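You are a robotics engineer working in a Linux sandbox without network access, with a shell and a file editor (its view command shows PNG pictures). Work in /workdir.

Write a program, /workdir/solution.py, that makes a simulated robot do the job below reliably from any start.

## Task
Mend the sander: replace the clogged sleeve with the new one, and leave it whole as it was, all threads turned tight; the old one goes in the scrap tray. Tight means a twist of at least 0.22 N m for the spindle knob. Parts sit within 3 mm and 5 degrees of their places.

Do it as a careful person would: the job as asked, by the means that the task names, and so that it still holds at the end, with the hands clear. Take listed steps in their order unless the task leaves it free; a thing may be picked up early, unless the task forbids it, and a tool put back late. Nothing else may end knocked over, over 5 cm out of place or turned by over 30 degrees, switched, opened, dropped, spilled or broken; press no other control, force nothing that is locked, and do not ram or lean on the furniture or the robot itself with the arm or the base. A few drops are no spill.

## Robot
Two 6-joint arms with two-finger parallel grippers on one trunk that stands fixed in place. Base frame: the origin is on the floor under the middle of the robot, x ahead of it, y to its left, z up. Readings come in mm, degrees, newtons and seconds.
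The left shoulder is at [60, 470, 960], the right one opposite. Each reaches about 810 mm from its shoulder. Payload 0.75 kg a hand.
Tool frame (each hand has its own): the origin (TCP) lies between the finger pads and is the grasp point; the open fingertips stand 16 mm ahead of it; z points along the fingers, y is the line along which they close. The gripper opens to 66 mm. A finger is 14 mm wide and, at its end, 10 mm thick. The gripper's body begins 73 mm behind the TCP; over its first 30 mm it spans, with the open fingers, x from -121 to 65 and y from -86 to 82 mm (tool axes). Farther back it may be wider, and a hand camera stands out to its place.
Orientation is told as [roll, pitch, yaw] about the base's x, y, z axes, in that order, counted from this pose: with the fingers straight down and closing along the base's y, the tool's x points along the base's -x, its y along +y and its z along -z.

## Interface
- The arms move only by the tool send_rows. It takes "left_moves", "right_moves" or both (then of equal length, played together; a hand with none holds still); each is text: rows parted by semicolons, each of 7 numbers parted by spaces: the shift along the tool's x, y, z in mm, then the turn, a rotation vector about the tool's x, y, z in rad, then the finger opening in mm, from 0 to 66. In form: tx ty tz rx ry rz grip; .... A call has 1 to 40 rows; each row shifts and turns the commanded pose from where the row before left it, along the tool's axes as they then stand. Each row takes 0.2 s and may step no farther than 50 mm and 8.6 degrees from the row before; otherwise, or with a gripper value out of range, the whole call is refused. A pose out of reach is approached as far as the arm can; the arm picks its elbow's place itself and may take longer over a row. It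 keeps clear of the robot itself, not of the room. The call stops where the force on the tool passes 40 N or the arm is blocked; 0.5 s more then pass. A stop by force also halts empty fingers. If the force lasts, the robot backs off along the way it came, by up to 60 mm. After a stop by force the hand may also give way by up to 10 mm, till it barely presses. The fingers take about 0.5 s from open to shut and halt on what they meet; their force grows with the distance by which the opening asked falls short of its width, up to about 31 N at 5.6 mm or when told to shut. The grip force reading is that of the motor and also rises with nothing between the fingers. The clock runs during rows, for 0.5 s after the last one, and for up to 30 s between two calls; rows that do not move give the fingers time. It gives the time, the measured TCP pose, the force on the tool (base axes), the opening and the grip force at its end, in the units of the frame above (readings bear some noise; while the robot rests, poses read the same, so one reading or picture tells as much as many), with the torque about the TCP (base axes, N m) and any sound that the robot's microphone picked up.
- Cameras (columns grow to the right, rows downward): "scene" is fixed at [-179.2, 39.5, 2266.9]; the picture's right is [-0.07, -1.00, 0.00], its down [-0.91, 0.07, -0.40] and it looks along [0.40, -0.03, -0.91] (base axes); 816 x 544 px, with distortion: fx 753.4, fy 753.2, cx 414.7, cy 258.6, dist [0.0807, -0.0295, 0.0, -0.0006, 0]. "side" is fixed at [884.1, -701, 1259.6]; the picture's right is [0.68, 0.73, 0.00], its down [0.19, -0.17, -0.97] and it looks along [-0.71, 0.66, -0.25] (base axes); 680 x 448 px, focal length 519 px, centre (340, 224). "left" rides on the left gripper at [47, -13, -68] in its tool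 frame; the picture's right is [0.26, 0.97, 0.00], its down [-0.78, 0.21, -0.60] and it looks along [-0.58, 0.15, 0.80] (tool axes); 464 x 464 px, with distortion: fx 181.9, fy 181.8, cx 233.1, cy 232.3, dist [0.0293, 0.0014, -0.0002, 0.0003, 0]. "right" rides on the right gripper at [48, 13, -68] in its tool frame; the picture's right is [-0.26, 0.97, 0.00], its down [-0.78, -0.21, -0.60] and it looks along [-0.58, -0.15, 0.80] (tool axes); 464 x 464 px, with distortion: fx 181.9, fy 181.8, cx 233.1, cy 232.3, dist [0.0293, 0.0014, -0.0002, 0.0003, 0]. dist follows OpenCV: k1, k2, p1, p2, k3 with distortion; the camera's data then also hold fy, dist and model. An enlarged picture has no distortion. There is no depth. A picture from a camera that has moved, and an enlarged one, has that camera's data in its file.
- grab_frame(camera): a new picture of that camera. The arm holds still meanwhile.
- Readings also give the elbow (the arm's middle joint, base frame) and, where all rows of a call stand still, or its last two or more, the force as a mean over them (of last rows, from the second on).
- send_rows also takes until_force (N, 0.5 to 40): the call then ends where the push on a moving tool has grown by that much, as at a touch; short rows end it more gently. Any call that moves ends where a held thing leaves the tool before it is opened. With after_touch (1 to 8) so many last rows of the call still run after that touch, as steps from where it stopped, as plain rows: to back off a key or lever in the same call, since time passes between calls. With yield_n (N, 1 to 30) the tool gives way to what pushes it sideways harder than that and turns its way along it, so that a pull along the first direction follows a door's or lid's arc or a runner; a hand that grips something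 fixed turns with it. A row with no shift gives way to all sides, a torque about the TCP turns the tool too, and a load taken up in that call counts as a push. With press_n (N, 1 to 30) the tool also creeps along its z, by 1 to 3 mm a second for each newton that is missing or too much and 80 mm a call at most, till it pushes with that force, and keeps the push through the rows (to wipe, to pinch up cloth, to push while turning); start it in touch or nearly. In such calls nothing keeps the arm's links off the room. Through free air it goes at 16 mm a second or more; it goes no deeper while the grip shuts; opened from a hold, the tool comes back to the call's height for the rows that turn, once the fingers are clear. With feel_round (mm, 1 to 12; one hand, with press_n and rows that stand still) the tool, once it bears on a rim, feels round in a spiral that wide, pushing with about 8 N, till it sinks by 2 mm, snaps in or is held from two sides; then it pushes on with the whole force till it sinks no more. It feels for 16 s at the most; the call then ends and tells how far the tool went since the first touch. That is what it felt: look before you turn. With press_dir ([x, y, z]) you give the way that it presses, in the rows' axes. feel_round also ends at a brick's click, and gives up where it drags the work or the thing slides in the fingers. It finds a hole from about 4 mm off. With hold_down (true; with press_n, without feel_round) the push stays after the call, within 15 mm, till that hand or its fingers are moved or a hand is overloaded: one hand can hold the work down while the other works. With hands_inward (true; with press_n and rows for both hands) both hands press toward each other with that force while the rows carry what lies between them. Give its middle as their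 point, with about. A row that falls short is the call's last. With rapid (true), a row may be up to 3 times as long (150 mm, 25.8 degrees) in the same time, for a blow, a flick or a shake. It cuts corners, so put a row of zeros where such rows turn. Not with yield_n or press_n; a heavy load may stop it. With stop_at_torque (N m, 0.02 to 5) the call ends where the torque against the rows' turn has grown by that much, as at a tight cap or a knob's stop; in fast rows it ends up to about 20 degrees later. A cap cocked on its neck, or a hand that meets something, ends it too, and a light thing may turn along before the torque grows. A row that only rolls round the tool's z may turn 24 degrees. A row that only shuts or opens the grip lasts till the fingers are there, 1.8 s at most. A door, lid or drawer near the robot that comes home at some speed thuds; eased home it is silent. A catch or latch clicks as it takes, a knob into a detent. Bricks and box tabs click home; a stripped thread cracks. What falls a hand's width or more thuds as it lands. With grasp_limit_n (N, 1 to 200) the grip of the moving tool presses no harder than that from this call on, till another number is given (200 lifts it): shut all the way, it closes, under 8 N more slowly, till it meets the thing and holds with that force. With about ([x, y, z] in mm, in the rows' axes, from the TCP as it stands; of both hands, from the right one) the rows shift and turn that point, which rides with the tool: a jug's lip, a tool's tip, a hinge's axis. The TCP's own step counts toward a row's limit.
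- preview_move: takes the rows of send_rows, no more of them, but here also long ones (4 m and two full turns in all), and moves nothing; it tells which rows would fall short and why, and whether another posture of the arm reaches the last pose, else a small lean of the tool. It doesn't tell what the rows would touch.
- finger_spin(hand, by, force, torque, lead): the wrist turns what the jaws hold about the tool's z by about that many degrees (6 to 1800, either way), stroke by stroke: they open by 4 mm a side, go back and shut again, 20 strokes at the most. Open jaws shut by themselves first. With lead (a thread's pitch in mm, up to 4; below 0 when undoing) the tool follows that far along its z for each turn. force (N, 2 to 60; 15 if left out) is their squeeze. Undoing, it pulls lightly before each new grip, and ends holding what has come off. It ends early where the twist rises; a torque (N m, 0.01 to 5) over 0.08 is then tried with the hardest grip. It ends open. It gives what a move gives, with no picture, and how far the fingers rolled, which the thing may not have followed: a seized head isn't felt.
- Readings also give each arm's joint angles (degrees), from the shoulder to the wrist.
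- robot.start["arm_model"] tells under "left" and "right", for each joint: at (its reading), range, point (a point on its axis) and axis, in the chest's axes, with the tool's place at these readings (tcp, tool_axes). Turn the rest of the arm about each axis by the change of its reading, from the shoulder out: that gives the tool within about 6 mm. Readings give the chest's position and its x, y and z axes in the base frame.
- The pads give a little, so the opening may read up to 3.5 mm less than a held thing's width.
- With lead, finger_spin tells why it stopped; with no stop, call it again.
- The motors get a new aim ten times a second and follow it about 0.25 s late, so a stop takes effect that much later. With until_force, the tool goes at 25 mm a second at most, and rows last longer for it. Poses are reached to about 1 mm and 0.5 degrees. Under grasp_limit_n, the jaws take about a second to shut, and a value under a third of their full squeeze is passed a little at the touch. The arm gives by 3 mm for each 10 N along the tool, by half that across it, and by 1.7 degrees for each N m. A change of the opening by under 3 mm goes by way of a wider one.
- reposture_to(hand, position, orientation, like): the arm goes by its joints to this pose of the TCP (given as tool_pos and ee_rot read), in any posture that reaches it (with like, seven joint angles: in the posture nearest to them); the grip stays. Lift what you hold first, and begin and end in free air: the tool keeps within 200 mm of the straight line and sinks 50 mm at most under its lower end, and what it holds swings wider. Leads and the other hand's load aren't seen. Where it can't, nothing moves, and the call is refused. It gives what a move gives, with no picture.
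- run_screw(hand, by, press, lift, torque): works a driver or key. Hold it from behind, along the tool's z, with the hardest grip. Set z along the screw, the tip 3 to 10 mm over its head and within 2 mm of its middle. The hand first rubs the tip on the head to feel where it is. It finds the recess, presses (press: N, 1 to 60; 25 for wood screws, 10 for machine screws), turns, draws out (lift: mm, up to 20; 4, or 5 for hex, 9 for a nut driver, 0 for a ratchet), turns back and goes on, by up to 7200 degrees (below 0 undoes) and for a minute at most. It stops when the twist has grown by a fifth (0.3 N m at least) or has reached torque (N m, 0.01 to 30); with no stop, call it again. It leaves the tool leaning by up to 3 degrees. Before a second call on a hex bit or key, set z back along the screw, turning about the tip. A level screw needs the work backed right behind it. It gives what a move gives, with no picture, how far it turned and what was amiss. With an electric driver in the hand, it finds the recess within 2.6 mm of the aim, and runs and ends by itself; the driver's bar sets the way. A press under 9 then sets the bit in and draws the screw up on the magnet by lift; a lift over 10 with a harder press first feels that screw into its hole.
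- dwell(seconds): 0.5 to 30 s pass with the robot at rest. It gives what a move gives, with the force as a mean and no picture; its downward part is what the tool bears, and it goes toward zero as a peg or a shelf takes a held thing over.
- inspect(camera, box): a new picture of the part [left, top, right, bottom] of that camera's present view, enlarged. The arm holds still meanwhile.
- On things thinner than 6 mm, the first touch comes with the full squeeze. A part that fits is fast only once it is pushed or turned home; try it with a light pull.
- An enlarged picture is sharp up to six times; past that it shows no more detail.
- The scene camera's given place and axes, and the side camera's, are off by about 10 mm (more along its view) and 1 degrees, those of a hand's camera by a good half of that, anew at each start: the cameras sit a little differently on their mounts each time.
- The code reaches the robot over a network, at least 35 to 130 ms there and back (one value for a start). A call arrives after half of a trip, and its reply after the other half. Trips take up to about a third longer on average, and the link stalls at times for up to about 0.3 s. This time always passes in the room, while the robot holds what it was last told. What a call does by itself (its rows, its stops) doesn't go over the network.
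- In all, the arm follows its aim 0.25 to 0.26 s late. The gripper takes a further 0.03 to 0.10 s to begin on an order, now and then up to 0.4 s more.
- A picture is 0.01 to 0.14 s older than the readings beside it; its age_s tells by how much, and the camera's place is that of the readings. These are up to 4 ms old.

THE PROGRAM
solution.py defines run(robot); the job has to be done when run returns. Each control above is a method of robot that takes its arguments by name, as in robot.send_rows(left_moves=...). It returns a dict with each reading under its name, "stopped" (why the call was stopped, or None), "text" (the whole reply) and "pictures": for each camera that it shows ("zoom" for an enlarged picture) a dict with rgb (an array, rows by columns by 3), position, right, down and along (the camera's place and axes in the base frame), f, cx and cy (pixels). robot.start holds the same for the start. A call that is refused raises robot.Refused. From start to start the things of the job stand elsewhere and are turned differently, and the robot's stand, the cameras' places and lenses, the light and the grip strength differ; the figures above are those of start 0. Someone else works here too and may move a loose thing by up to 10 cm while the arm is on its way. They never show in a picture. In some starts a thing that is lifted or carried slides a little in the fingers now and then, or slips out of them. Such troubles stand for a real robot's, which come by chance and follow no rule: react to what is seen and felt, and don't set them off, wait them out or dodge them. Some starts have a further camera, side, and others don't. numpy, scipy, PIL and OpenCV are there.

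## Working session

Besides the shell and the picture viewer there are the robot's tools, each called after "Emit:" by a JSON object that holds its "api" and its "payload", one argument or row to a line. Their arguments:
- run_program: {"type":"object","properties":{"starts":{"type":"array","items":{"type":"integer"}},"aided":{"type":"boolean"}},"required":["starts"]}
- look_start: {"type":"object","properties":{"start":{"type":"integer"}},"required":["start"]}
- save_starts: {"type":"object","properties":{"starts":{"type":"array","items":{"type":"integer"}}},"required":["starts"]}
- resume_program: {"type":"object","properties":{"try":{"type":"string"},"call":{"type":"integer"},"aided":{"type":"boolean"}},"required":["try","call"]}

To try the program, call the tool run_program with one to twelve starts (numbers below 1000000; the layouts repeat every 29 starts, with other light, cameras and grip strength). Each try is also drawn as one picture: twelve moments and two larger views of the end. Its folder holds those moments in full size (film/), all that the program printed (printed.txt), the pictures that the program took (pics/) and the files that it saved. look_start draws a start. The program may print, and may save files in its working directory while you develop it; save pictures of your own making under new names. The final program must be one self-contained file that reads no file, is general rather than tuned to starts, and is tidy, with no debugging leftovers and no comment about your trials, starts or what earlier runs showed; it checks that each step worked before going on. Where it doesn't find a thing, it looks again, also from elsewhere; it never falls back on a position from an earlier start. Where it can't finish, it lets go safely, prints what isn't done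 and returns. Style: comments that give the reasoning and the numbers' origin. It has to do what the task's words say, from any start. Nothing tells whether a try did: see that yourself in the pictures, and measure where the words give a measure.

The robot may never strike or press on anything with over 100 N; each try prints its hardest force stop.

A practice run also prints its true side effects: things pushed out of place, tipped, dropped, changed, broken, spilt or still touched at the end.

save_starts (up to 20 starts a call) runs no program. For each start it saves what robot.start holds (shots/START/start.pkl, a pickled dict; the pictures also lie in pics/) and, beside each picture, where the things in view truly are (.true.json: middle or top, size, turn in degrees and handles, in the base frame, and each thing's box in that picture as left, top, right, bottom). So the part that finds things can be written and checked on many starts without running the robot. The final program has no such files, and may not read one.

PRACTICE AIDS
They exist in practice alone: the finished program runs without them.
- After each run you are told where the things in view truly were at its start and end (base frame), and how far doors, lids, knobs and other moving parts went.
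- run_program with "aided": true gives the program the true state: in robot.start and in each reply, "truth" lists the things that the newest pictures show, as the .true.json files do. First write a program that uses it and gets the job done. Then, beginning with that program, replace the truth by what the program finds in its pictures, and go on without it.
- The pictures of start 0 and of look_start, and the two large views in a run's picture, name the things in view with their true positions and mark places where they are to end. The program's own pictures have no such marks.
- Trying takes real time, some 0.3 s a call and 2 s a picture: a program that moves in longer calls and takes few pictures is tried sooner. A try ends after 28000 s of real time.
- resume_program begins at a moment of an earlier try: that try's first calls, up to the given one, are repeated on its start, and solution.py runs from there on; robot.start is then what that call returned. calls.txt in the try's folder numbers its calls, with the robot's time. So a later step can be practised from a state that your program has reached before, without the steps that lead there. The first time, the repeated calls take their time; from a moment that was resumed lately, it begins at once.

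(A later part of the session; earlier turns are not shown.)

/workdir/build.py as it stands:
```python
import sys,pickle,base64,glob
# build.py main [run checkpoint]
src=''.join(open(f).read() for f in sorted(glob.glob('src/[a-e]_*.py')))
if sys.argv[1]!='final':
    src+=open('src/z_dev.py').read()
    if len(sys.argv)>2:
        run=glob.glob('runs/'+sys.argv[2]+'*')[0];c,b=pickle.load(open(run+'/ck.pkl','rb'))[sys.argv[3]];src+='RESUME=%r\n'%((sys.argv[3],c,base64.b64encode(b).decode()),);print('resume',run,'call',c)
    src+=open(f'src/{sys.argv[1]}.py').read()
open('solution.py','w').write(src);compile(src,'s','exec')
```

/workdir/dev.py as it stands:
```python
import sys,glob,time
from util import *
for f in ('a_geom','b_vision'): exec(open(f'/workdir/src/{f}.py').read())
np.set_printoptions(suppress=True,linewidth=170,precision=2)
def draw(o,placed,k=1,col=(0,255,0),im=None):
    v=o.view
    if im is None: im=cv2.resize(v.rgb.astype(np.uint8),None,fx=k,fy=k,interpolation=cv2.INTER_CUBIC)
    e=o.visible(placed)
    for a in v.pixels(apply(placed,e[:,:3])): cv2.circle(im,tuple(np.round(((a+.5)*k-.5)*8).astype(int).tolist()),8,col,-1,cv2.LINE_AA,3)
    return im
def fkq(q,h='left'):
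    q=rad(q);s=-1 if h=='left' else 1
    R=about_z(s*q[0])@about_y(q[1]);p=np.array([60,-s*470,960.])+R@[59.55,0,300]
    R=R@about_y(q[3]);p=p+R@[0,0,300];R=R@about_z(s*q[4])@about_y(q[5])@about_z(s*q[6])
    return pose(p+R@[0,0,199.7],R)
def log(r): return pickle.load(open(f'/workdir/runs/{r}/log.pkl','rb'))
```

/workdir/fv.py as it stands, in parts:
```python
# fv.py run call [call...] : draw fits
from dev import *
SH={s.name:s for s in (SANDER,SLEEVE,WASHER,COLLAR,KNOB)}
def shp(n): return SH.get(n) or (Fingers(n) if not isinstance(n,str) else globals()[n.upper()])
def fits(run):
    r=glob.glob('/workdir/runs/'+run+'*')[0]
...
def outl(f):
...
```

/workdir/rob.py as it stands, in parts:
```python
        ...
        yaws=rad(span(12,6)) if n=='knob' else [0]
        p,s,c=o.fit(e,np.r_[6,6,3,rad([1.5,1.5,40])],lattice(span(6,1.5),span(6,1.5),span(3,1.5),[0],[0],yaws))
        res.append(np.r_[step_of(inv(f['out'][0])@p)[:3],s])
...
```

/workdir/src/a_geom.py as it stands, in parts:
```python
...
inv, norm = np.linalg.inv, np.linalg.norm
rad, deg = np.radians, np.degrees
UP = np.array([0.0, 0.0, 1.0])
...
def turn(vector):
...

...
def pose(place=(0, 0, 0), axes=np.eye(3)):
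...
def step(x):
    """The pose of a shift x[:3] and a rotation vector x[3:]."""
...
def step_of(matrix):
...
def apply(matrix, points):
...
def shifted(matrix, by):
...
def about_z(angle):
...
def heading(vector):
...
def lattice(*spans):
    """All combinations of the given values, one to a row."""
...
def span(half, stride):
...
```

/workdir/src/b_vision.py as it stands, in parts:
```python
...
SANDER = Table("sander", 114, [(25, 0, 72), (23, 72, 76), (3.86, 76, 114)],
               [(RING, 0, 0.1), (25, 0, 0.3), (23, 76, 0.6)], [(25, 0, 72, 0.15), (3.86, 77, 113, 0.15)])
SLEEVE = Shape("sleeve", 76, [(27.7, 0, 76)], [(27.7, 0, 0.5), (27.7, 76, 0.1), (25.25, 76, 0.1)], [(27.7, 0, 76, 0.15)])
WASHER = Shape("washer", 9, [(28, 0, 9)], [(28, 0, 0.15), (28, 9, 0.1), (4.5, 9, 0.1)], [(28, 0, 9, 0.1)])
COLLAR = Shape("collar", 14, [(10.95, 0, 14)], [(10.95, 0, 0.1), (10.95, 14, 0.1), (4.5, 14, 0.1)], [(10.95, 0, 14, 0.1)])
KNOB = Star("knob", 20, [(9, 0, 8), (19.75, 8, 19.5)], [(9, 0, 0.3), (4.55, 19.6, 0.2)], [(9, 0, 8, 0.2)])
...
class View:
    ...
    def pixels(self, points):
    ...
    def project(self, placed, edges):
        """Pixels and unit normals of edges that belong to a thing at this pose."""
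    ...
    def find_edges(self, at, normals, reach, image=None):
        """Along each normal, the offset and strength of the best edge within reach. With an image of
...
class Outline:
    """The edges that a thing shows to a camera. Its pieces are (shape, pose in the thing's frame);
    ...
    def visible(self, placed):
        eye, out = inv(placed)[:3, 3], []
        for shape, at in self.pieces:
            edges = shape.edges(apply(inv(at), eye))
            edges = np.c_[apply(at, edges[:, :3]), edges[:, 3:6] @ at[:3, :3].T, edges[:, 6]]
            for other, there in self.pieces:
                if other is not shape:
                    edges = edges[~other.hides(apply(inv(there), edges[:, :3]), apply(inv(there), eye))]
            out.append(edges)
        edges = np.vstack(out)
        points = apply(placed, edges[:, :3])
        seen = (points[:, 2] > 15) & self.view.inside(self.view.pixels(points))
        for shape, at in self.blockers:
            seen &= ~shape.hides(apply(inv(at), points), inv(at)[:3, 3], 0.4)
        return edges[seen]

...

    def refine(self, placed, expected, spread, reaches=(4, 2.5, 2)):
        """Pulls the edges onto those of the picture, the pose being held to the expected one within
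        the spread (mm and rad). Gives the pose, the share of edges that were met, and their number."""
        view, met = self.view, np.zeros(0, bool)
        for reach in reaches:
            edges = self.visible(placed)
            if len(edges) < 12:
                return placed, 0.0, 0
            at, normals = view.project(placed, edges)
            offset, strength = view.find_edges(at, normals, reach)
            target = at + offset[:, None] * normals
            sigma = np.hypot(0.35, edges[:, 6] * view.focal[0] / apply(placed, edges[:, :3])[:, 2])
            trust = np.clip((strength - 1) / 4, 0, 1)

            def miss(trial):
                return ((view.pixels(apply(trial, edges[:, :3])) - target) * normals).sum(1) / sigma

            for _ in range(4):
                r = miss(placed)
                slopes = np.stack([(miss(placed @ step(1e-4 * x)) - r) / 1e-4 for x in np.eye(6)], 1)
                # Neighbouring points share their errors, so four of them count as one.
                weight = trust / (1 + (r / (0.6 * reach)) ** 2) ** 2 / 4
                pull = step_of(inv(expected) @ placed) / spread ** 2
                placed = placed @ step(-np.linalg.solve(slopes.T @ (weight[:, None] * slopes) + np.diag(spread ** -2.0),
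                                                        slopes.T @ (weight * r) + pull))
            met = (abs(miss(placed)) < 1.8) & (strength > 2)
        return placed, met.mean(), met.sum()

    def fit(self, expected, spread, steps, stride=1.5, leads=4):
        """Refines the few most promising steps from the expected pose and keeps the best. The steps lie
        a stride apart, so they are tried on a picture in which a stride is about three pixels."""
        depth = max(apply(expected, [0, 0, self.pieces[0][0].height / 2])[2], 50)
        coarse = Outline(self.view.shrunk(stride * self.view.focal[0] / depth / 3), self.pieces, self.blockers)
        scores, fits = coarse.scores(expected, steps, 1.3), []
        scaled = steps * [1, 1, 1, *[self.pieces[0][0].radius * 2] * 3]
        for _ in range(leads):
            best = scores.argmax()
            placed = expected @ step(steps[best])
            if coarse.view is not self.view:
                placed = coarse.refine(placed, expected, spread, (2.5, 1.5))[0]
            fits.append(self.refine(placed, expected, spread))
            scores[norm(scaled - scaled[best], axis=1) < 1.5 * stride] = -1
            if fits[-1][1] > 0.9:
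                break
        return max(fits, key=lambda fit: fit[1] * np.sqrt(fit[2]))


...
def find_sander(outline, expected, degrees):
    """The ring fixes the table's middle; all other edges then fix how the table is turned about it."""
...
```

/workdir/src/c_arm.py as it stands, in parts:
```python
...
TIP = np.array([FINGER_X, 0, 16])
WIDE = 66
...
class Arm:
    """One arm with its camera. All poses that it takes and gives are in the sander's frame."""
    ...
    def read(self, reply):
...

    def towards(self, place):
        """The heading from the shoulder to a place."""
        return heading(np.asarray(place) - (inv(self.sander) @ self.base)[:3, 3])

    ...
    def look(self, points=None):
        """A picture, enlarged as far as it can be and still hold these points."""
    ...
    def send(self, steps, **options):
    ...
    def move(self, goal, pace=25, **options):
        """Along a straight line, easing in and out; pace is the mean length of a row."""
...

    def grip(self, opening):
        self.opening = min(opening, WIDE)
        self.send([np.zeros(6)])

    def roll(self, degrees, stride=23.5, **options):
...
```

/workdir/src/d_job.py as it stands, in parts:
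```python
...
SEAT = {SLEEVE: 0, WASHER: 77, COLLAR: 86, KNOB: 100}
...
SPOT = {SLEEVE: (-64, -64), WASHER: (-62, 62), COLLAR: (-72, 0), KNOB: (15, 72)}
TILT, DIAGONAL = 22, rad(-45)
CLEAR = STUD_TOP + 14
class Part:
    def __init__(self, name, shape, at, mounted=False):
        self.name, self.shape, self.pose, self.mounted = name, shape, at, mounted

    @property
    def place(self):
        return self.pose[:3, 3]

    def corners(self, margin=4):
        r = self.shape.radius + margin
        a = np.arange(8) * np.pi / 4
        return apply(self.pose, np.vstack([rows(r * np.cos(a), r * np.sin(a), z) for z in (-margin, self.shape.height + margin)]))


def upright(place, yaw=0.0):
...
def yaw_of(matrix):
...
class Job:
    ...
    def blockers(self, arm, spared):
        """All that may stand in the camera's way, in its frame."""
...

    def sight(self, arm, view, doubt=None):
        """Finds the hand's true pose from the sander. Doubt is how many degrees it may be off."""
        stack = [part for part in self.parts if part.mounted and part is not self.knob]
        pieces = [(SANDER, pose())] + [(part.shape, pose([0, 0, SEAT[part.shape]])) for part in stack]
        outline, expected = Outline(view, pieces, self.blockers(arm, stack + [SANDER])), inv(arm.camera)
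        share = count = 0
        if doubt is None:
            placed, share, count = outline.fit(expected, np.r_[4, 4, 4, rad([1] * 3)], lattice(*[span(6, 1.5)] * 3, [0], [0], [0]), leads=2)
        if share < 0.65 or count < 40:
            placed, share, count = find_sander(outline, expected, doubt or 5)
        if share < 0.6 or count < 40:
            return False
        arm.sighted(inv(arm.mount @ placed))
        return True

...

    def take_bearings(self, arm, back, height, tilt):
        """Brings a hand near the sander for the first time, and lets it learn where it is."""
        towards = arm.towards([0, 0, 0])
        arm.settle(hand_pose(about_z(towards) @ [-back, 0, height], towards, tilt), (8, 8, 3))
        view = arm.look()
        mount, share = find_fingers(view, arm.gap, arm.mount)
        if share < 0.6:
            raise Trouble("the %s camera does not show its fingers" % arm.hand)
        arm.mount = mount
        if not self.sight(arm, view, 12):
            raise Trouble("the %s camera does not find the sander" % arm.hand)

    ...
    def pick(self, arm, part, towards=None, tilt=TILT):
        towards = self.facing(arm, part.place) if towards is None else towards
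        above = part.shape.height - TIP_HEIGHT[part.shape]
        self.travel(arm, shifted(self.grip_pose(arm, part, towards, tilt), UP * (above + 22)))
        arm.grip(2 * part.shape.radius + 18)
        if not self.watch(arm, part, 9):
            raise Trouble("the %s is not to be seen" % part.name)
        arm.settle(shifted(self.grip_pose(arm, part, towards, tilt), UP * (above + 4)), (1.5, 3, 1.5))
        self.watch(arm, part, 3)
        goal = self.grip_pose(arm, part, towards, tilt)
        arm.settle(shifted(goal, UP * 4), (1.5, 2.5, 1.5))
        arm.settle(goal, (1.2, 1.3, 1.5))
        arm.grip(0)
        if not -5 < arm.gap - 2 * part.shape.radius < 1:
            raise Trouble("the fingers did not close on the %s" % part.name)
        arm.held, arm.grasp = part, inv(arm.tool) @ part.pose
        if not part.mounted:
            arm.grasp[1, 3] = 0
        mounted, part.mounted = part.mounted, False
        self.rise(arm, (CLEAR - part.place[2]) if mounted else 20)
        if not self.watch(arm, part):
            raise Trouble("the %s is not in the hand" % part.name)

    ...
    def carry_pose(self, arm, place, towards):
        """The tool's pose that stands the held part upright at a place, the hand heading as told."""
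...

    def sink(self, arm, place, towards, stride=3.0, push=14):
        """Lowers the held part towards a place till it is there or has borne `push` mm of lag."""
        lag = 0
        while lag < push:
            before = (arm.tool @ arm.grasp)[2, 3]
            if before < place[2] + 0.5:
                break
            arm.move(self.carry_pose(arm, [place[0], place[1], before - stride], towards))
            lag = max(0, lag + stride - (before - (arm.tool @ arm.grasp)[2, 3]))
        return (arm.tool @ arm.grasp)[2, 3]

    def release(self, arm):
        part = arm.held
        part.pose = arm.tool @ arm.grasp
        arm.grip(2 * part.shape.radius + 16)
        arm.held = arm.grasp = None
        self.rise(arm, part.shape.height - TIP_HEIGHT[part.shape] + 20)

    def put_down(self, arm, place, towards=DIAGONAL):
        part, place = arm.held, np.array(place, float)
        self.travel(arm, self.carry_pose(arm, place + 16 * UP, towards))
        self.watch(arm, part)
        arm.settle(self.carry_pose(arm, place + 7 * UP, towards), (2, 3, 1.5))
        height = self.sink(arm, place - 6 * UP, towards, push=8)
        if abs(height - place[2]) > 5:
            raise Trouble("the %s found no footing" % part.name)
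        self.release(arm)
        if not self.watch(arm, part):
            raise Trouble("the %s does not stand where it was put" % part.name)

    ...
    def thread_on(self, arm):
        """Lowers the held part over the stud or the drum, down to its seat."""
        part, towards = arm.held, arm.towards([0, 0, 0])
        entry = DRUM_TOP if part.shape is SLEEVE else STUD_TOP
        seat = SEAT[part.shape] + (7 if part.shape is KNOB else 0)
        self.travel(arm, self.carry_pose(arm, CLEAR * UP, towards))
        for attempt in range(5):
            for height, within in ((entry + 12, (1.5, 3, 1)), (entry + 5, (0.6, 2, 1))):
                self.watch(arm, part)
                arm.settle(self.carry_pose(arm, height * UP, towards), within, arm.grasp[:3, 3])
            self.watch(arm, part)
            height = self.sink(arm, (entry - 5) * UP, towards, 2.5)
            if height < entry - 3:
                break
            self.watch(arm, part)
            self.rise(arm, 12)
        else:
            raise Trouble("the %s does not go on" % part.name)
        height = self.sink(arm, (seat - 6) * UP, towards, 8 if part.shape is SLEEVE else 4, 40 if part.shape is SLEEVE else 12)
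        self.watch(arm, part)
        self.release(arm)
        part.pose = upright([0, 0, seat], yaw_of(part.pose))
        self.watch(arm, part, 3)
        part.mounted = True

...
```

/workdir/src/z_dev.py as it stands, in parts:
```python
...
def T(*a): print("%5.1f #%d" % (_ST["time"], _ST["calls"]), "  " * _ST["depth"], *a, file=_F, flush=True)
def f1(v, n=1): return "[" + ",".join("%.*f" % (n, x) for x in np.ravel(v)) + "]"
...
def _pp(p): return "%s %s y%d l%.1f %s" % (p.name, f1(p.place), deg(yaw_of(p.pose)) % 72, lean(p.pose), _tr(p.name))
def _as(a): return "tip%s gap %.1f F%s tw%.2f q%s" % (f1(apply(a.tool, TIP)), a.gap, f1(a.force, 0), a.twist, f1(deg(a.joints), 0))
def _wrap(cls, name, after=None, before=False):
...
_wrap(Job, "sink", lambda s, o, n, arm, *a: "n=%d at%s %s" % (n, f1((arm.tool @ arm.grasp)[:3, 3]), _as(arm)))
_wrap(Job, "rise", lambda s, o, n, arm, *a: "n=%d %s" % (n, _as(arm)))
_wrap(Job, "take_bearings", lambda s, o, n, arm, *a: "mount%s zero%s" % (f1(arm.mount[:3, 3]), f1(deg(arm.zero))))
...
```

View /workdir/v/f.png

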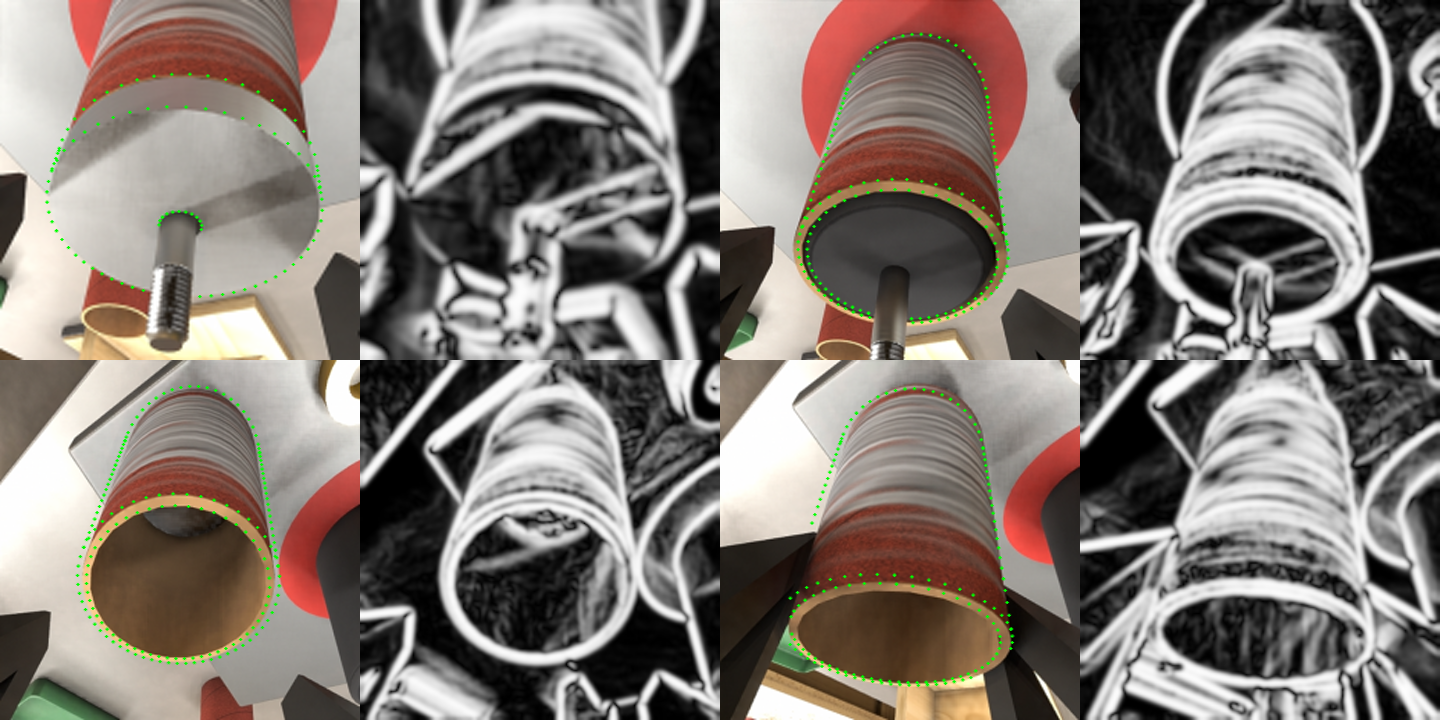

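```bash
cd /workdir && sed -i 's/np.r_\[6,6,3,rad(\[1.5,1.5,40\])\]/np.r_[6,6,3,rad([1.5,1.5,40 if n=="knob" else .01])]/' rob.py && python rob.py 016 sleeve,washer,collar
```

```text
150 collar mean [ 0.13 -0.09 -0.08  0.94] sd [0.01 0.01 0.01 0.01] t0.03
154 collar mean [ 0.07 -0.06 -0.16  0.93] sd [0.01 0.02 0.01 0.  ] t0.04
164 collar mean [-0.11  0.11  0.11  0.97] sd [0.02 0.01 0.01 0.  ] t0.03
170 collar mean [-0.15  0.13  0.14  0.92] sd [0.02 0.01 0.01 0.  ] t0.03
184 collar mean [-0.29  0.22  0.42  1.  ] sd [0.01 0.01 0.01 0.  ] t0.03
191 washer mean [ 0.21 -0.13 -0.28  0.96] sd [0.01 0.   0.01 0.  ] t0.04
195 washer mean [ 0.95 -0.36 -0.36  0.87] sd [0.   0.   0.   0.01] t0.12
212 washer mean [ 0.04 -0.02 -0.03  0.95] sd [0.01 0.   0.01 0.  ] t0.03
218 washer mean [-0.    0.    0.    0.98] sd [0.01 0.01 0.01 0.  ] t0.03
232 washer mean [-0.26  0.16  0.31  0.97] sd [0.01 0.   0.01 0.  ] t0.03
239 sleeve mean [-0.76  0.26  0.29  1.  ] sd [0.04 0.03 0.01 0.  ] t0.05
242 sleeve mean [-1.99  0.86  0.74  0.98] sd [0.01 0.   0.   0.  ] t0.05
263 sleeve mean [ 0.46  0.26 -0.63  0.77] sd [0.8  0.44 0.33 0.05] t0.12
268 sleeve mean [ 0.43 -0.06 -0.26  0.79] sd [0.19 0.25 0.24 0.03] t0.12
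282 sleeve mean [ 5.23 -0.49 -1.74  0.76] sd [0.84 0.8  0.61 0.12] t0.11
```

```bash
cd /workdir && python - <<'EOF'
s=open('src/b_vision.py').read()
a=s.index('    def refine(self');b=s.index('    def fit(self')
s=s[:a]+'''    def matches(self, placed, reach):
        """Pairs the edges with those of the picture. Gives how far they miss at any pose, in units of
        their uncertainty, and how strong the picture's edges are."""
        view, edges = self.view, self.visible(placed)
        if len(edges) < 12:
            return (lambda trial: np.zeros(0)), np.zeros(0)
        at, normals = view.project(placed, edges)
        offset, strength = view.find_edges(at, normals, reach)
        target = at + offset[:, None] * normals
        sigma = np.hypot(0.35, edges[:, 6] * view.focal[0] / apply(placed, edges[:, :3])[:, 2])
        return (lambda trial: ((view.pixels(apply(trial, edges[:, :3])) - target) * normals).sum(1) / sigma), strength

    def refine(self, placed, expected, spread, reaches=(4, 2.5, 2), closer=None):
        """Pulls the edges onto those of the picture (and of a closer one from the same place), the pose
        being held to the expected one within the spread (mm and rad). Gives the pose, the share of
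        edges that were met, and their number."""
        outlines = [self] + ([Outline(closer, self.pieces, self.blockers)] if closer else [])
        for reach in reaches:
            misses, strength = zip(*[outline.matches(placed, reach) for outline in outlines])
            strength = np.concatenate(strength)
            if not len(strength):
                return placed, 0.0, 0

            def miss(trial):
                return np.concatenate([each(trial) for each in misses])

            for _ in range(4):
                r = miss(placed)
                slopes = np.stack([(miss(placed @ step(1e-4 * x)) - r) / 1e-4 for x in np.eye(6)], 1)
                # Neighbouring points share their errors, so four of them count as one.
                weight = np.clip((strength - 1) / 4, 0, 1) / (1 + (r / (0.6 * reach)) ** 2) ** 2 / 4
                pull = step_of(inv(expected) @ placed) / spread ** 2
                placed = placed @ step(-np.linalg.solve(slopes.T @ (weight[:, None] * slopes) + np.diag(spread ** -2.0),
                                                        slopes.T @ (weight * r) + pull))
            met = (abs(miss(placed)) < 1.8) & (strength > 2)
        return placed, met.mean(), met.sum()

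'''+s[b:]
s=s.replace("depth = max(apply(expected, [0, 0, self.pieces[0][0].height / 2])[2], 50)","shape, at = self.pieces[0]\n        depth = max(apply(expected @ at, [0, 0, shape.height / 2])[2], 50)")
s=s.replace("scaled = steps * [1, 1, 1, *[self.pieces[0][0].radius * 2] * 3]","scaled = steps * [1, 1, 1, *[shape.radius * 2] * 3]")
s=s.replace('''            edges = np.c_[apply(at, edges[:, :3]), edges[:, 3:6] @ at[:3, :3].T, edges[:, 6]]
''','''            play = 0 if shape is self.pieces[0][0] else 0.35  # the later pieces sit loosely on the first
            edges = np.c_[apply(at, edges[:, :3]), edges[:, 3:6] @ at[:3, :3].T, np.maximum(edges[:, 6], play)]
''')
open('src/b_vision.py','w').write(s)

s=open('src/d_job.py').read()
a=s.index('    def sight(self');b=s.index('    def take_bearings')
s=s[:a]+'''    def sight(self, arm, view, closer=None, doubt=None):
        """Finds the hand's true pose from the sander. Doubt is how many degrees it may be off."""
        stack = [part for part in self.parts if part.mounted and part is not self.knob]
        pieces = [(SANDER, pose())] + [(part.shape, pose([0, 0, SEAT[part.shape]])) for part in stack]
        outline, expected = Outline(view, pieces, self.blockers(arm, stack + [SANDER])), inv(arm.camera)
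        spread, share, count = np.r_[4, 4, 4, rad([1] * 3)], 0, 0
        if doubt is None:
            placed, share, count = outline.fit(expected, spread, lattice(*[span(6, 1.5)] * 3, [0], [0], [0]), leads=2)
        if share < 0.65 or count < 40:
            placed, share, count = find_sander(outline, expected, doubt or 5)
        if share < 0.6 or count < 40:
            return False
        if closer:
            placed = outline.refine(placed, placed, spread, closer=closer)[0]
        arm.sighted(inv(arm.mount @ placed))
        return True

    def locate(self, arm, view, part, expected, shifts, tilts=(0,), yaw=12):
        """A part's pose near the expected one, or None. The search is about the part's top, which shows
        best; it tilts the part about the line between the fingers, the only way a held part can turn."""
        frame = expected @ pose([0, 0, part.shape.height], about_z(heading((inv(expected) @ arm.tool)[:3, 1]) - np.pi / 2))
        outline = Outline(view, [(part.shape, inv(frame) @ expected)], self.blockers(arm, [part]))
        yaw = yaw if part.shape is KNOB else 0
        steps = lattice(*[span(far, 1.5) for far in shifts], [0], rad(tilts), rad(span(yaw, 6)))
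        spread = np.r_[np.maximum(shifts, 2), rad([1.5, max(1.5, *tilts), yaw + 0.01])]
        placed, share, count = outline.fit(inv(arm.camera) @ frame, spread, steps)
        return arm.camera @ placed @ inv(frame) @ expected if share > 0.65 and count >= 20 else None

    def spot(self, arm, view, part, doubt=6):
        """Finds a part that stands within doubt mm of where it is thought to be."""
        found = self.locate(arm, view, part, upright(part.place, yaw_of(part.pose)), (doubt, doubt, 3), yaw=36)
        if found is not None:
            part.pose = found
        return found is not None

    def check_grasp(self, arm, view):
        """Finds how the held part now lies in the fingers."""
        part = arm.held
        for shifts, tilts in (((3, 1.5, 3), span(4, 2)), ((9, 1.5, 9), span(15, 3))):
            found = self.locate(arm, view, part, arm.tool @ arm.grasp, shifts, tilts)
            if found is not None:
                part.pose, arm.grasp = found, inv(arm.tool) @ found
                return True
        return False

    def watch(self, arm, part, doubt=6):
        """Looks at the sander and, closer, at a part."""
        if part is arm.held:
            part.pose = arm.tool @ arm.grasp
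        wide, close = arm.look(), arm.look(part.corners(doubt))
        sighted = self.sight(arm, wide, close)
        return (self.check_grasp(arm, close) if part is arm.held else self.spot(arm, close, part, doubt)) and sighted

'''+s[b:]
s=s.replace("self.sight(arm, view, 12)","self.sight(arm, view, doubt=12)")
a=s.index('    def sink(self');b=s.index('    def release')
s=s[:a]+'''    def sink(self, arm, place, towards, stride=3.0, push=14):
        """Lowers the held part towards a place till it is there or the hand trails its aim by `push` mm
        more than before; that load is then taken off again. Gives the height reached."""
        lag = 0
        while lag < push:
            before = (arm.tool @ arm.grasp)[2, 3]
            if before < place[2] + 0.7:
                break
            by = min(stride, before - place[2] + 0.5)
            arm.move(self.carry_pose(arm, [place[0], place[1], before - by], towards))
            lag = max(0, lag + by - (before - (arm.tool @ arm.grasp)[2, 3]))
        height = (arm.tool @ arm.grasp)[2, 3]
        if lag > 3:
            arm.move(shifted(arm.tool, UP * lag))
        return height

'''+s[b:]
s=s.replace("height = self.sink(arm, place - 6 * UP, towards, push=8)","height = self.sink(arm, place - UP, towards, push=8)")
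s=s.replace("(seat - 6) * UP","(seat - 1) * UP")
s=s.replace("            lag = max(0, lag + by","            T('  s',f1((arm.tool @ arm.grasp)[:3,3]),f1(arm.force,0))\n            lag = max(0, lag + by")
open('src/d_job.py','w').write(s)
EOF
python build.py m1 016 ps
```

```text
resume runs/016_start0 call 232
```

Emit:
{"api": "resume_program", "payload": {
  "try": "016_start0",
  "call": 232,
  "aided": true
}}

```text
start 0: the program ran to its end; ended at 299 s after 40 calls; force stops 0; side effects: none; picture: runs/017_start0/film.png
truly, at the start (base frame, mm): spindle sander middle [357.0, 145.0, 984.0], turned -98.0 degrees; new sleeve middle [510.0, -16.0, 926.0], turned -87.0 degrees; drum washer middle [357.0, 145.0, 1047.0], turned -98.0 degrees; spacer collar middle [357.0, 145.0, 1059.0], turned -98.0 degrees; spindle knob middle [357.0, 145.0, 1076.0], turned -98.0 degrees; clogged sleeve middle [357.0, 145.0, 1004.0], turned -98.0 degrees; tray top [445.0, -232.0, 892.0], turned -83.0 degrees; scrap tray middle [445.0, -232.0, 903.0], turned -83.0 degrees; hand brush middle [590.0, -650.0, 939.0], turned -85.0 degrees
truly, at the end (base frame, mm): spindle sander middle [357.0, 145.0, 984.0], turned -98.0 degrees; new sleeve middle [510.0, -16.0, 926.0], turned -87.0 degrees; drum washer middle [305.0, 213.0, 970.0], turned -99.0 degrees; spacer collar middle [287.0, 154.0, 973.0], turned -104.0 degrees; spindle knob middle [381.0, 214.0, 976.0], turned -162.0 degrees; clogged sleeve middle [281.0, 98.0, 1004.0], turned -102.0 degrees; tray top [445.0, -232.0, 892.0], turned -83.0 degrees; scrap tray middle [445.0, -232.0, 903.0], turned -83.0 degrees; hand brush middle [590.0, -650.0, 939.0], turned -85.0 degrees
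:job.park(job.washer)),('ps',lambda:job.park(job.old)),
                                                                                                                                                                                                      ~~~~~~~~^^^^^^^^^
  File "solution.py", line 813, in park
    self.put_down(self.left, [*SPOT[part.shape], 0])
    ~~~~~~~~~~~~~^^^^^^^^^^^^^^^^^^^^^^^^^^^^^^^^^^^
  File "solution.py", line 955, in g
    try: out = f(s, *a, **k)
               ~^^^^^^^^^^^^
  File "solution.py", line 809, in put_down
    raise Trouble("the %s does not stand where it was put" % part.name)
<run_path>.Trouble: the clogged sleeve does not stand where it was put
```

```bash
cd /workdir && cut -c1-190 runs/017_start0/trace.txt; python fv.py 017 $(python -c "
from fv import *
print(*[f['call'] for f in fits('017') if f['pieces'][0][0]!='sander'][-3:])")
```

```text
  0.0 #232  CHECKPOINT ps zero [-0.0,0.4,0.0,-0.8,2.8,2.3] [0.0,0.0,0.0,0.0,0.0,0.0]
  0.0 #232  PICK clogged sleeve left
260.8 #233    settle True n=1 [0.8,1.5,0.6] tip[-63.1,65.9,126.5] gap 66.0 F[1,-0,-2] tw0.02 q[-46,-18,102,-1,70,3]
262.2 #234    settle True n=1 [0.6,5.6,0.7] tip[-0.6,0.0,133.6] gap 66.0 F[-1,2,-2] tw-0.03 q[-49,-0,83,1,72,-3]
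263.2 #235    settle True n=1 [1.0,3.6,0.4] tip[0.3,-1.0,101.6] gap 66.0 F[1,-1,1] tw-0.00 q[-49,-0,89,1,66,-4]
264.1 #236    grip tip[0.0,-0.7,100.9] gap 66.0 F[1,-1,1] tw-0.03 q[-49,-0,89,1,66,-4]
264.1 #238    sight True 0.91/316 d[-0.3,-0.1,0.2][-0.4,0.1,-0.6] patch[-0.1,-0.2,0.3]
264.1 #238    spot True 0.99/170 d[-0.0,0.1,-0.0][0.2,0.0,0.0] clogged sleeve [0.1,0.3,-0.0] y71 l0.2 TRUE[1,0,0] y54 t0
265.6 #239    settle True n=1 [1.1,2.0,0.6] tip[-0.5,-0.8,78.0] gap 66.0 F[1,-2,1] tw-0.04 q[-49,-0,93,1,62,-3]
265.6 #241    sight True 0.86/288 d[-0.0,-0.2,0.9][-0.1,-0.0,0.0] patch[0.0,-0.2,-0.7]
265.6 #241    spot True 0.98/168 d[0.1,-0.3,0.1][0.2,0.1,0.0] clogged sleeve [0.1,0.2,0.1] y71 l0.2 TRUE[1,0,0] y54 t0
268.9 #243    settle True n=2 [0.8,0.8,0.3] tip[-0.5,0.7,49.3] gap 66.0 F[-0,1,1] tw-0.03 q[-49,-0,99,1,56,-2]
270.5 #244    settle True n=1 [0.2,1.2,0.3] tip[0.3,0.1,47.3] gap 66.0 F[-1,1,2] tw-0.00 q[-49,0,99,1,56,-2]
272.0 #245    grip tip[0.3,-0.4,47.4] gap 53.8 F[-2,2,0] tw0.04 q[-49,0,99,1,56,-2]
281.0 #252    rise n=7 tip[-1.3,0.9,176.0] gap 50.8 F[-2,3,-2] tw0.00 q[-49,0,74,1,79,-2]
281.0 #254    sight True 0.97/167 d[1.0,-0.3,-0.2][0.5,0.6,-0.3] patch[-2.4,1.6,-0.5]
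281.0 #254    check_grasp True 0.85/133 d[3.1,1.0,-1.9][-0.0,-2.2,-0.0] clogged sleeve [2.4,-0.8,127.3] y0 l4.3 TRUE[-1,2,129] y54 t2
281.0 #254  PUT_DOWN left
281.0 #254    settle True n=0 [0.0,0.7,0.0] tip[-4.0,2.9,176.2] gap 50.8 F[-2,3,-2] tw0.00 q[-49,0,74,1,79,-2]
283.0 #255    settle True n=1 [1.2,3.8,0.3] tip[-68.4,-62.9,173.5] gap 50.4 F[-1,3,-3] tw0.01 q[-62,5,68,4,86,-12]
285.5 #257    settle True n=2 [1.3,0.9,0.3] tip[-66.2,-61.7,66.2] gap 50.4 F[2,-4,1] tw-0.00 q[-62,2,92,4,64,-13]
285.5 #259    sight True 0.92/141 d[-2.2,2.3,-0.1][-0.3,-0.4,0.0] patch[0.4,-0.7,0.1]
285.5 #259    check_grasp True 0.89/140 d[0.9,0.1,-0.5][-0.2,-0.7,-0.0] clogged sleeve [-59.4,-67.1,16.9] y68 l0.6 TRUE[-63,-64,19] y51 t2
287.7 #261    settle True n=2 [1.6,0.3,0.4] tip[-68.7,-59.9,56.6] gap 50.4 F[0,-2,-1] tw0.00 q[-62,1,95,5,62,-13]
288.6 #262      s [-63.4,-66.3,6.4] [1,-2,1]
289.4 #263      s [-63.8,-65.1,6.2] [0,-1,1]
291.3 #264      s [-64.4,-62.2,4.4] [-0,-0,-1]
292.9 #265      s [-64.2,-62.6,4.6] [-0,-0,0]
293.8 #266    sink n=5 at[-64.4,-61.9,10.4] tip[-68.5,-59.5,60.3] gap 50.4 F[-1,1,-1] tw-0.01 q[-62,1,94,5,63,-13]
294.8 #267    grip tip[-67.8,-59.7,60.7] gap 65.9 F[-1,2,-1] tw0.02 q[-62,1,94,5,63,-13]
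298.3 #270    rise n=3 tip[-68.0,-60.7,111.0] gap 65.9 F[-1,1,-2] tw0.01 q[-62,1,84,4,72,-13]
298.3 #272    sight True 0.94/205 d[0.5,-0.8,-0.0][-0.2,0.6,-0.1] patch[-0.7,-0.3,-0.5]
298.3 #272    spot False 0.41/73 d[-4.9,-0.0,-4.2][0.3,0.1,0.0] clogged sleeve [-64.4,-61.9,10.4] y68 l0.2 TRUE[-69,-57,0] y50 t0
```

View /workdir/v/f.png

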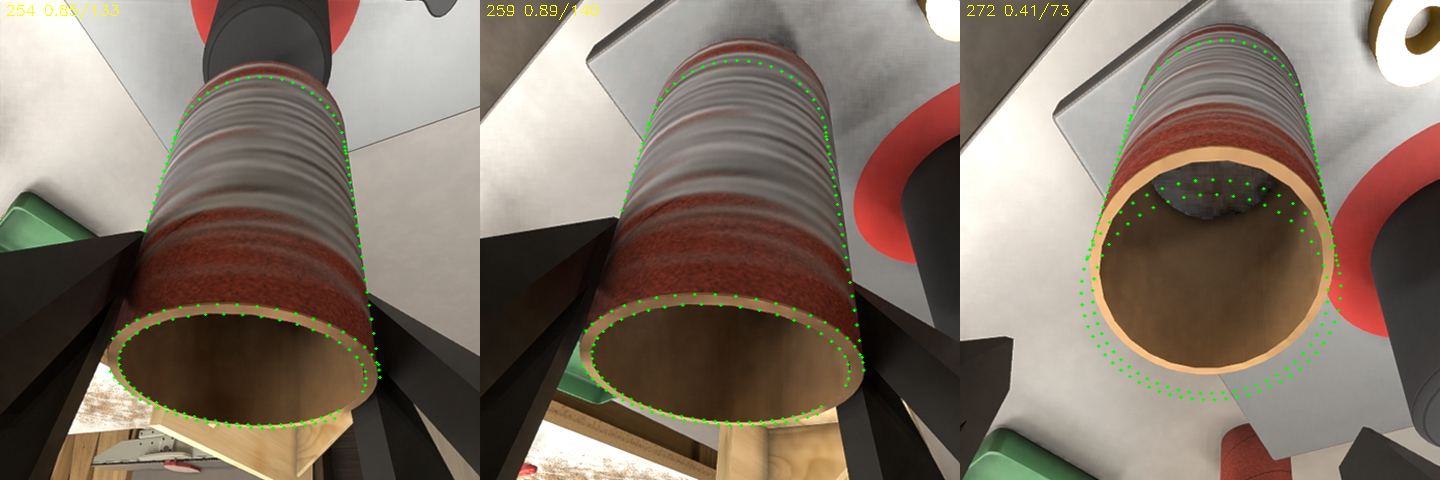

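```bash
cd /workdir && python - <<'EOF'
s=open('src/d_job.py').read()
a=s.index('    def sink(self');b=s.index('    def release')
s=s[:a]+'''    def sink(self, arm, place, towards, stride=3.0, push=7):
        """Lowers the held part towards a place till it is there or is borne with `push` newtons, which
        are then taken off again. Gives the height reached."""
        free, lag = min(arm.force[2], 3), 0
        while arm.force[2] - free < push and lag < 15 + push / STIFFNESS:
            before = arm.carried[2]
            if before < place[2] + 0.7:
                break
            by = min(stride, before - place[2] + 1)
            arm.move(self.carry_pose(arm, [place[0], place[1], before - by], towards))
            T('  s',f1(arm.carried),f1(arm.force,0))
            lag = max(0, lag + by - (before - arm.carried[2]))
        height, load = arm.carried[2], arm.force[2] - free
        if load > 5:
            arm.move(shifted(arm.tool, UP * min(lag, (load - 2) / STIFFNESS)))
        return height

'''+s[b:]
s=s.replace("towards, push=8)","towards)").replace("40 if part.shape is SLEEVE else 12)","18 if part.shape is SLEEVE else 8)")
s=s.replace("        arm.grip(0)\n        if not -5","        arm.grip(0, SQUEEZE[part.shape])\n        if not -5")
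s=s.replace("        arm.grip(0)\n        if not 33","        arm.grip(0, SQUEEZE[KNOB])\n        if not 33")
s=s.replace("TILT, DIAGONAL","SQUEEZE = {SLEEVE: 10, WASHER: 200, COLLAR: 200, KNOB: 200}\nSTIFFNESS = 0.7\nTILT, DIAGONAL",1)
open('src/d_job.py','w').write(s)
s=open('src/c_arm.py').read()
s=s.replace('''    def grip(self, opening):
        self.opening = min(opening, WIDE)
        self.send([np.zeros(6)])
''','''    def grip(self, opening, squeeze=200):
        self.opening = min(opening, WIDE)
        self.send([np.zeros(6)], grasp_limit_n=squeeze)
''')
s=s.replace('''    def towards(self''','''    @property
    def carried(self):
        """Where the foot of the held part is."""
        return (self.tool @ self.grasp)[:3, 3]

    def towards(self''')
open('src/c_arm.py','w').write(s)
s=open('src/z_dev.py').read()
s=s.replace('''_wrap(Job, "rise"''','''_ar = Arm.read
def _r(s, reply): _ar(s, reply); s.gf = reply[s.hand + "_grip_force"]
Arm.read = _r
_wrap(Job, "rise"''').replace('''return "tip%s gap %.1f F%s tw%.2f q%s" % (f1(apply(a.tool, TIP)), a.gap,''','''return "tip%s gap %.1f/%.0f F%s tw%.2f q%s" % (f1(apply(a.tool, TIP)), a.gap, getattr(a, "gf", 0),''')
open('src/z_dev.py','w').write(s)
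EOF
python build.py m1 016 ps
```

```text
resume runs/016_start0 call 232
```

Emit:
{"api": "resume_program", "payload": {
  "try": "016_start0",
  "call": 232,
  "aided": true
}}

```text
start 0: the program ran to its end; ended at 482 s after 259 calls; force stops 1, the hardest at 43 N; side effects: ss worn is still touched; ss washer is still touched; picture: runs/018_start0/film.png
truly, at the start (base frame, mm): spindle sander middle [357.0, 145.0, 984.0], turned -98.0 degrees; new sleeve middle [510.0, -16.0, 926.0], turned -87.0 degrees; drum washer middle [357.0, 145.0, 1047.0], turned -98.0 degrees; spacer collar middle [357.0, 145.0, 1059.0], turned -98.0 degrees; spindle knob middle [357.0, 145.0, 1076.0], turned -98.0 degrees; clogged sleeve middle [357.0, 145.0, 1004.0], turned -98.0 degrees; tray top [445.0, -232.0, 892.0], turned -83.0 degrees; scrap tray middle [445.0, -232.0, 903.0], turned -83.0 degrees; hand brush middle [590.0, -650.0, 939.0], turned -85.0 degrees
truly, at the end (base frame, mm): spindle sander middle [357.0, 145.0, 984.0], turned -98.0 degrees; new sleeve middle [510.0, -16.0, 926.0], turned -87.0 degrees; drum washer middle [358.0, 144.0, 1048.0], turned -101.0 degrees; spacer collar middle [358.0, 144.0, 1059.0], turned -106.0 degrees; spindle knob middle [381.0, 214.0, 976.0], turned -162.0 degrees; clogged sleeve middle [358.0, 145.0, 1004.0], turned -108.0 degrees; tray top [445.0, -232.0, 892.0], turned -83.0 degrees; scrap tray middle [445.0, -232.0, 903.0], turned -83.0 degrees; hand brush middle [590.0, -650.0, 939.0], turned -85.0 degrees
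  File "solution.py", line 589, in settle
    self.move(goal)
    ~~~~~~~~~^^^^^^
  File "solution.py", line 577, in move
    self.follow([self.joints_for(pose(start[:3, 3] + k * shift, start[:3, :3] @ turn(k * spin))) for k in shares], **options)
    ~~~~~~~~~~~^^^^^^^^^^^^^^^^^^^^^^^^^^^^^^^^^^^^^^^^^^^^^^^^^^^^^^^^^^^^^^^^^^^^^^^^^^^^^^^^^^^^^^^^^^^^^^^^^^^^^^^^^^^^^^
  File "solution.py", line 569, in follow
    raise Trouble("the %s arm was stopped (%s)" % (self.hand, self.stopped))
<run_path>.Trouble: the left arm was stopped (stopped in row 1 (left hand): the force on the tool passed its limit at 43 N (the readings are from after the stop); the commanded pose is now the measured one)
```

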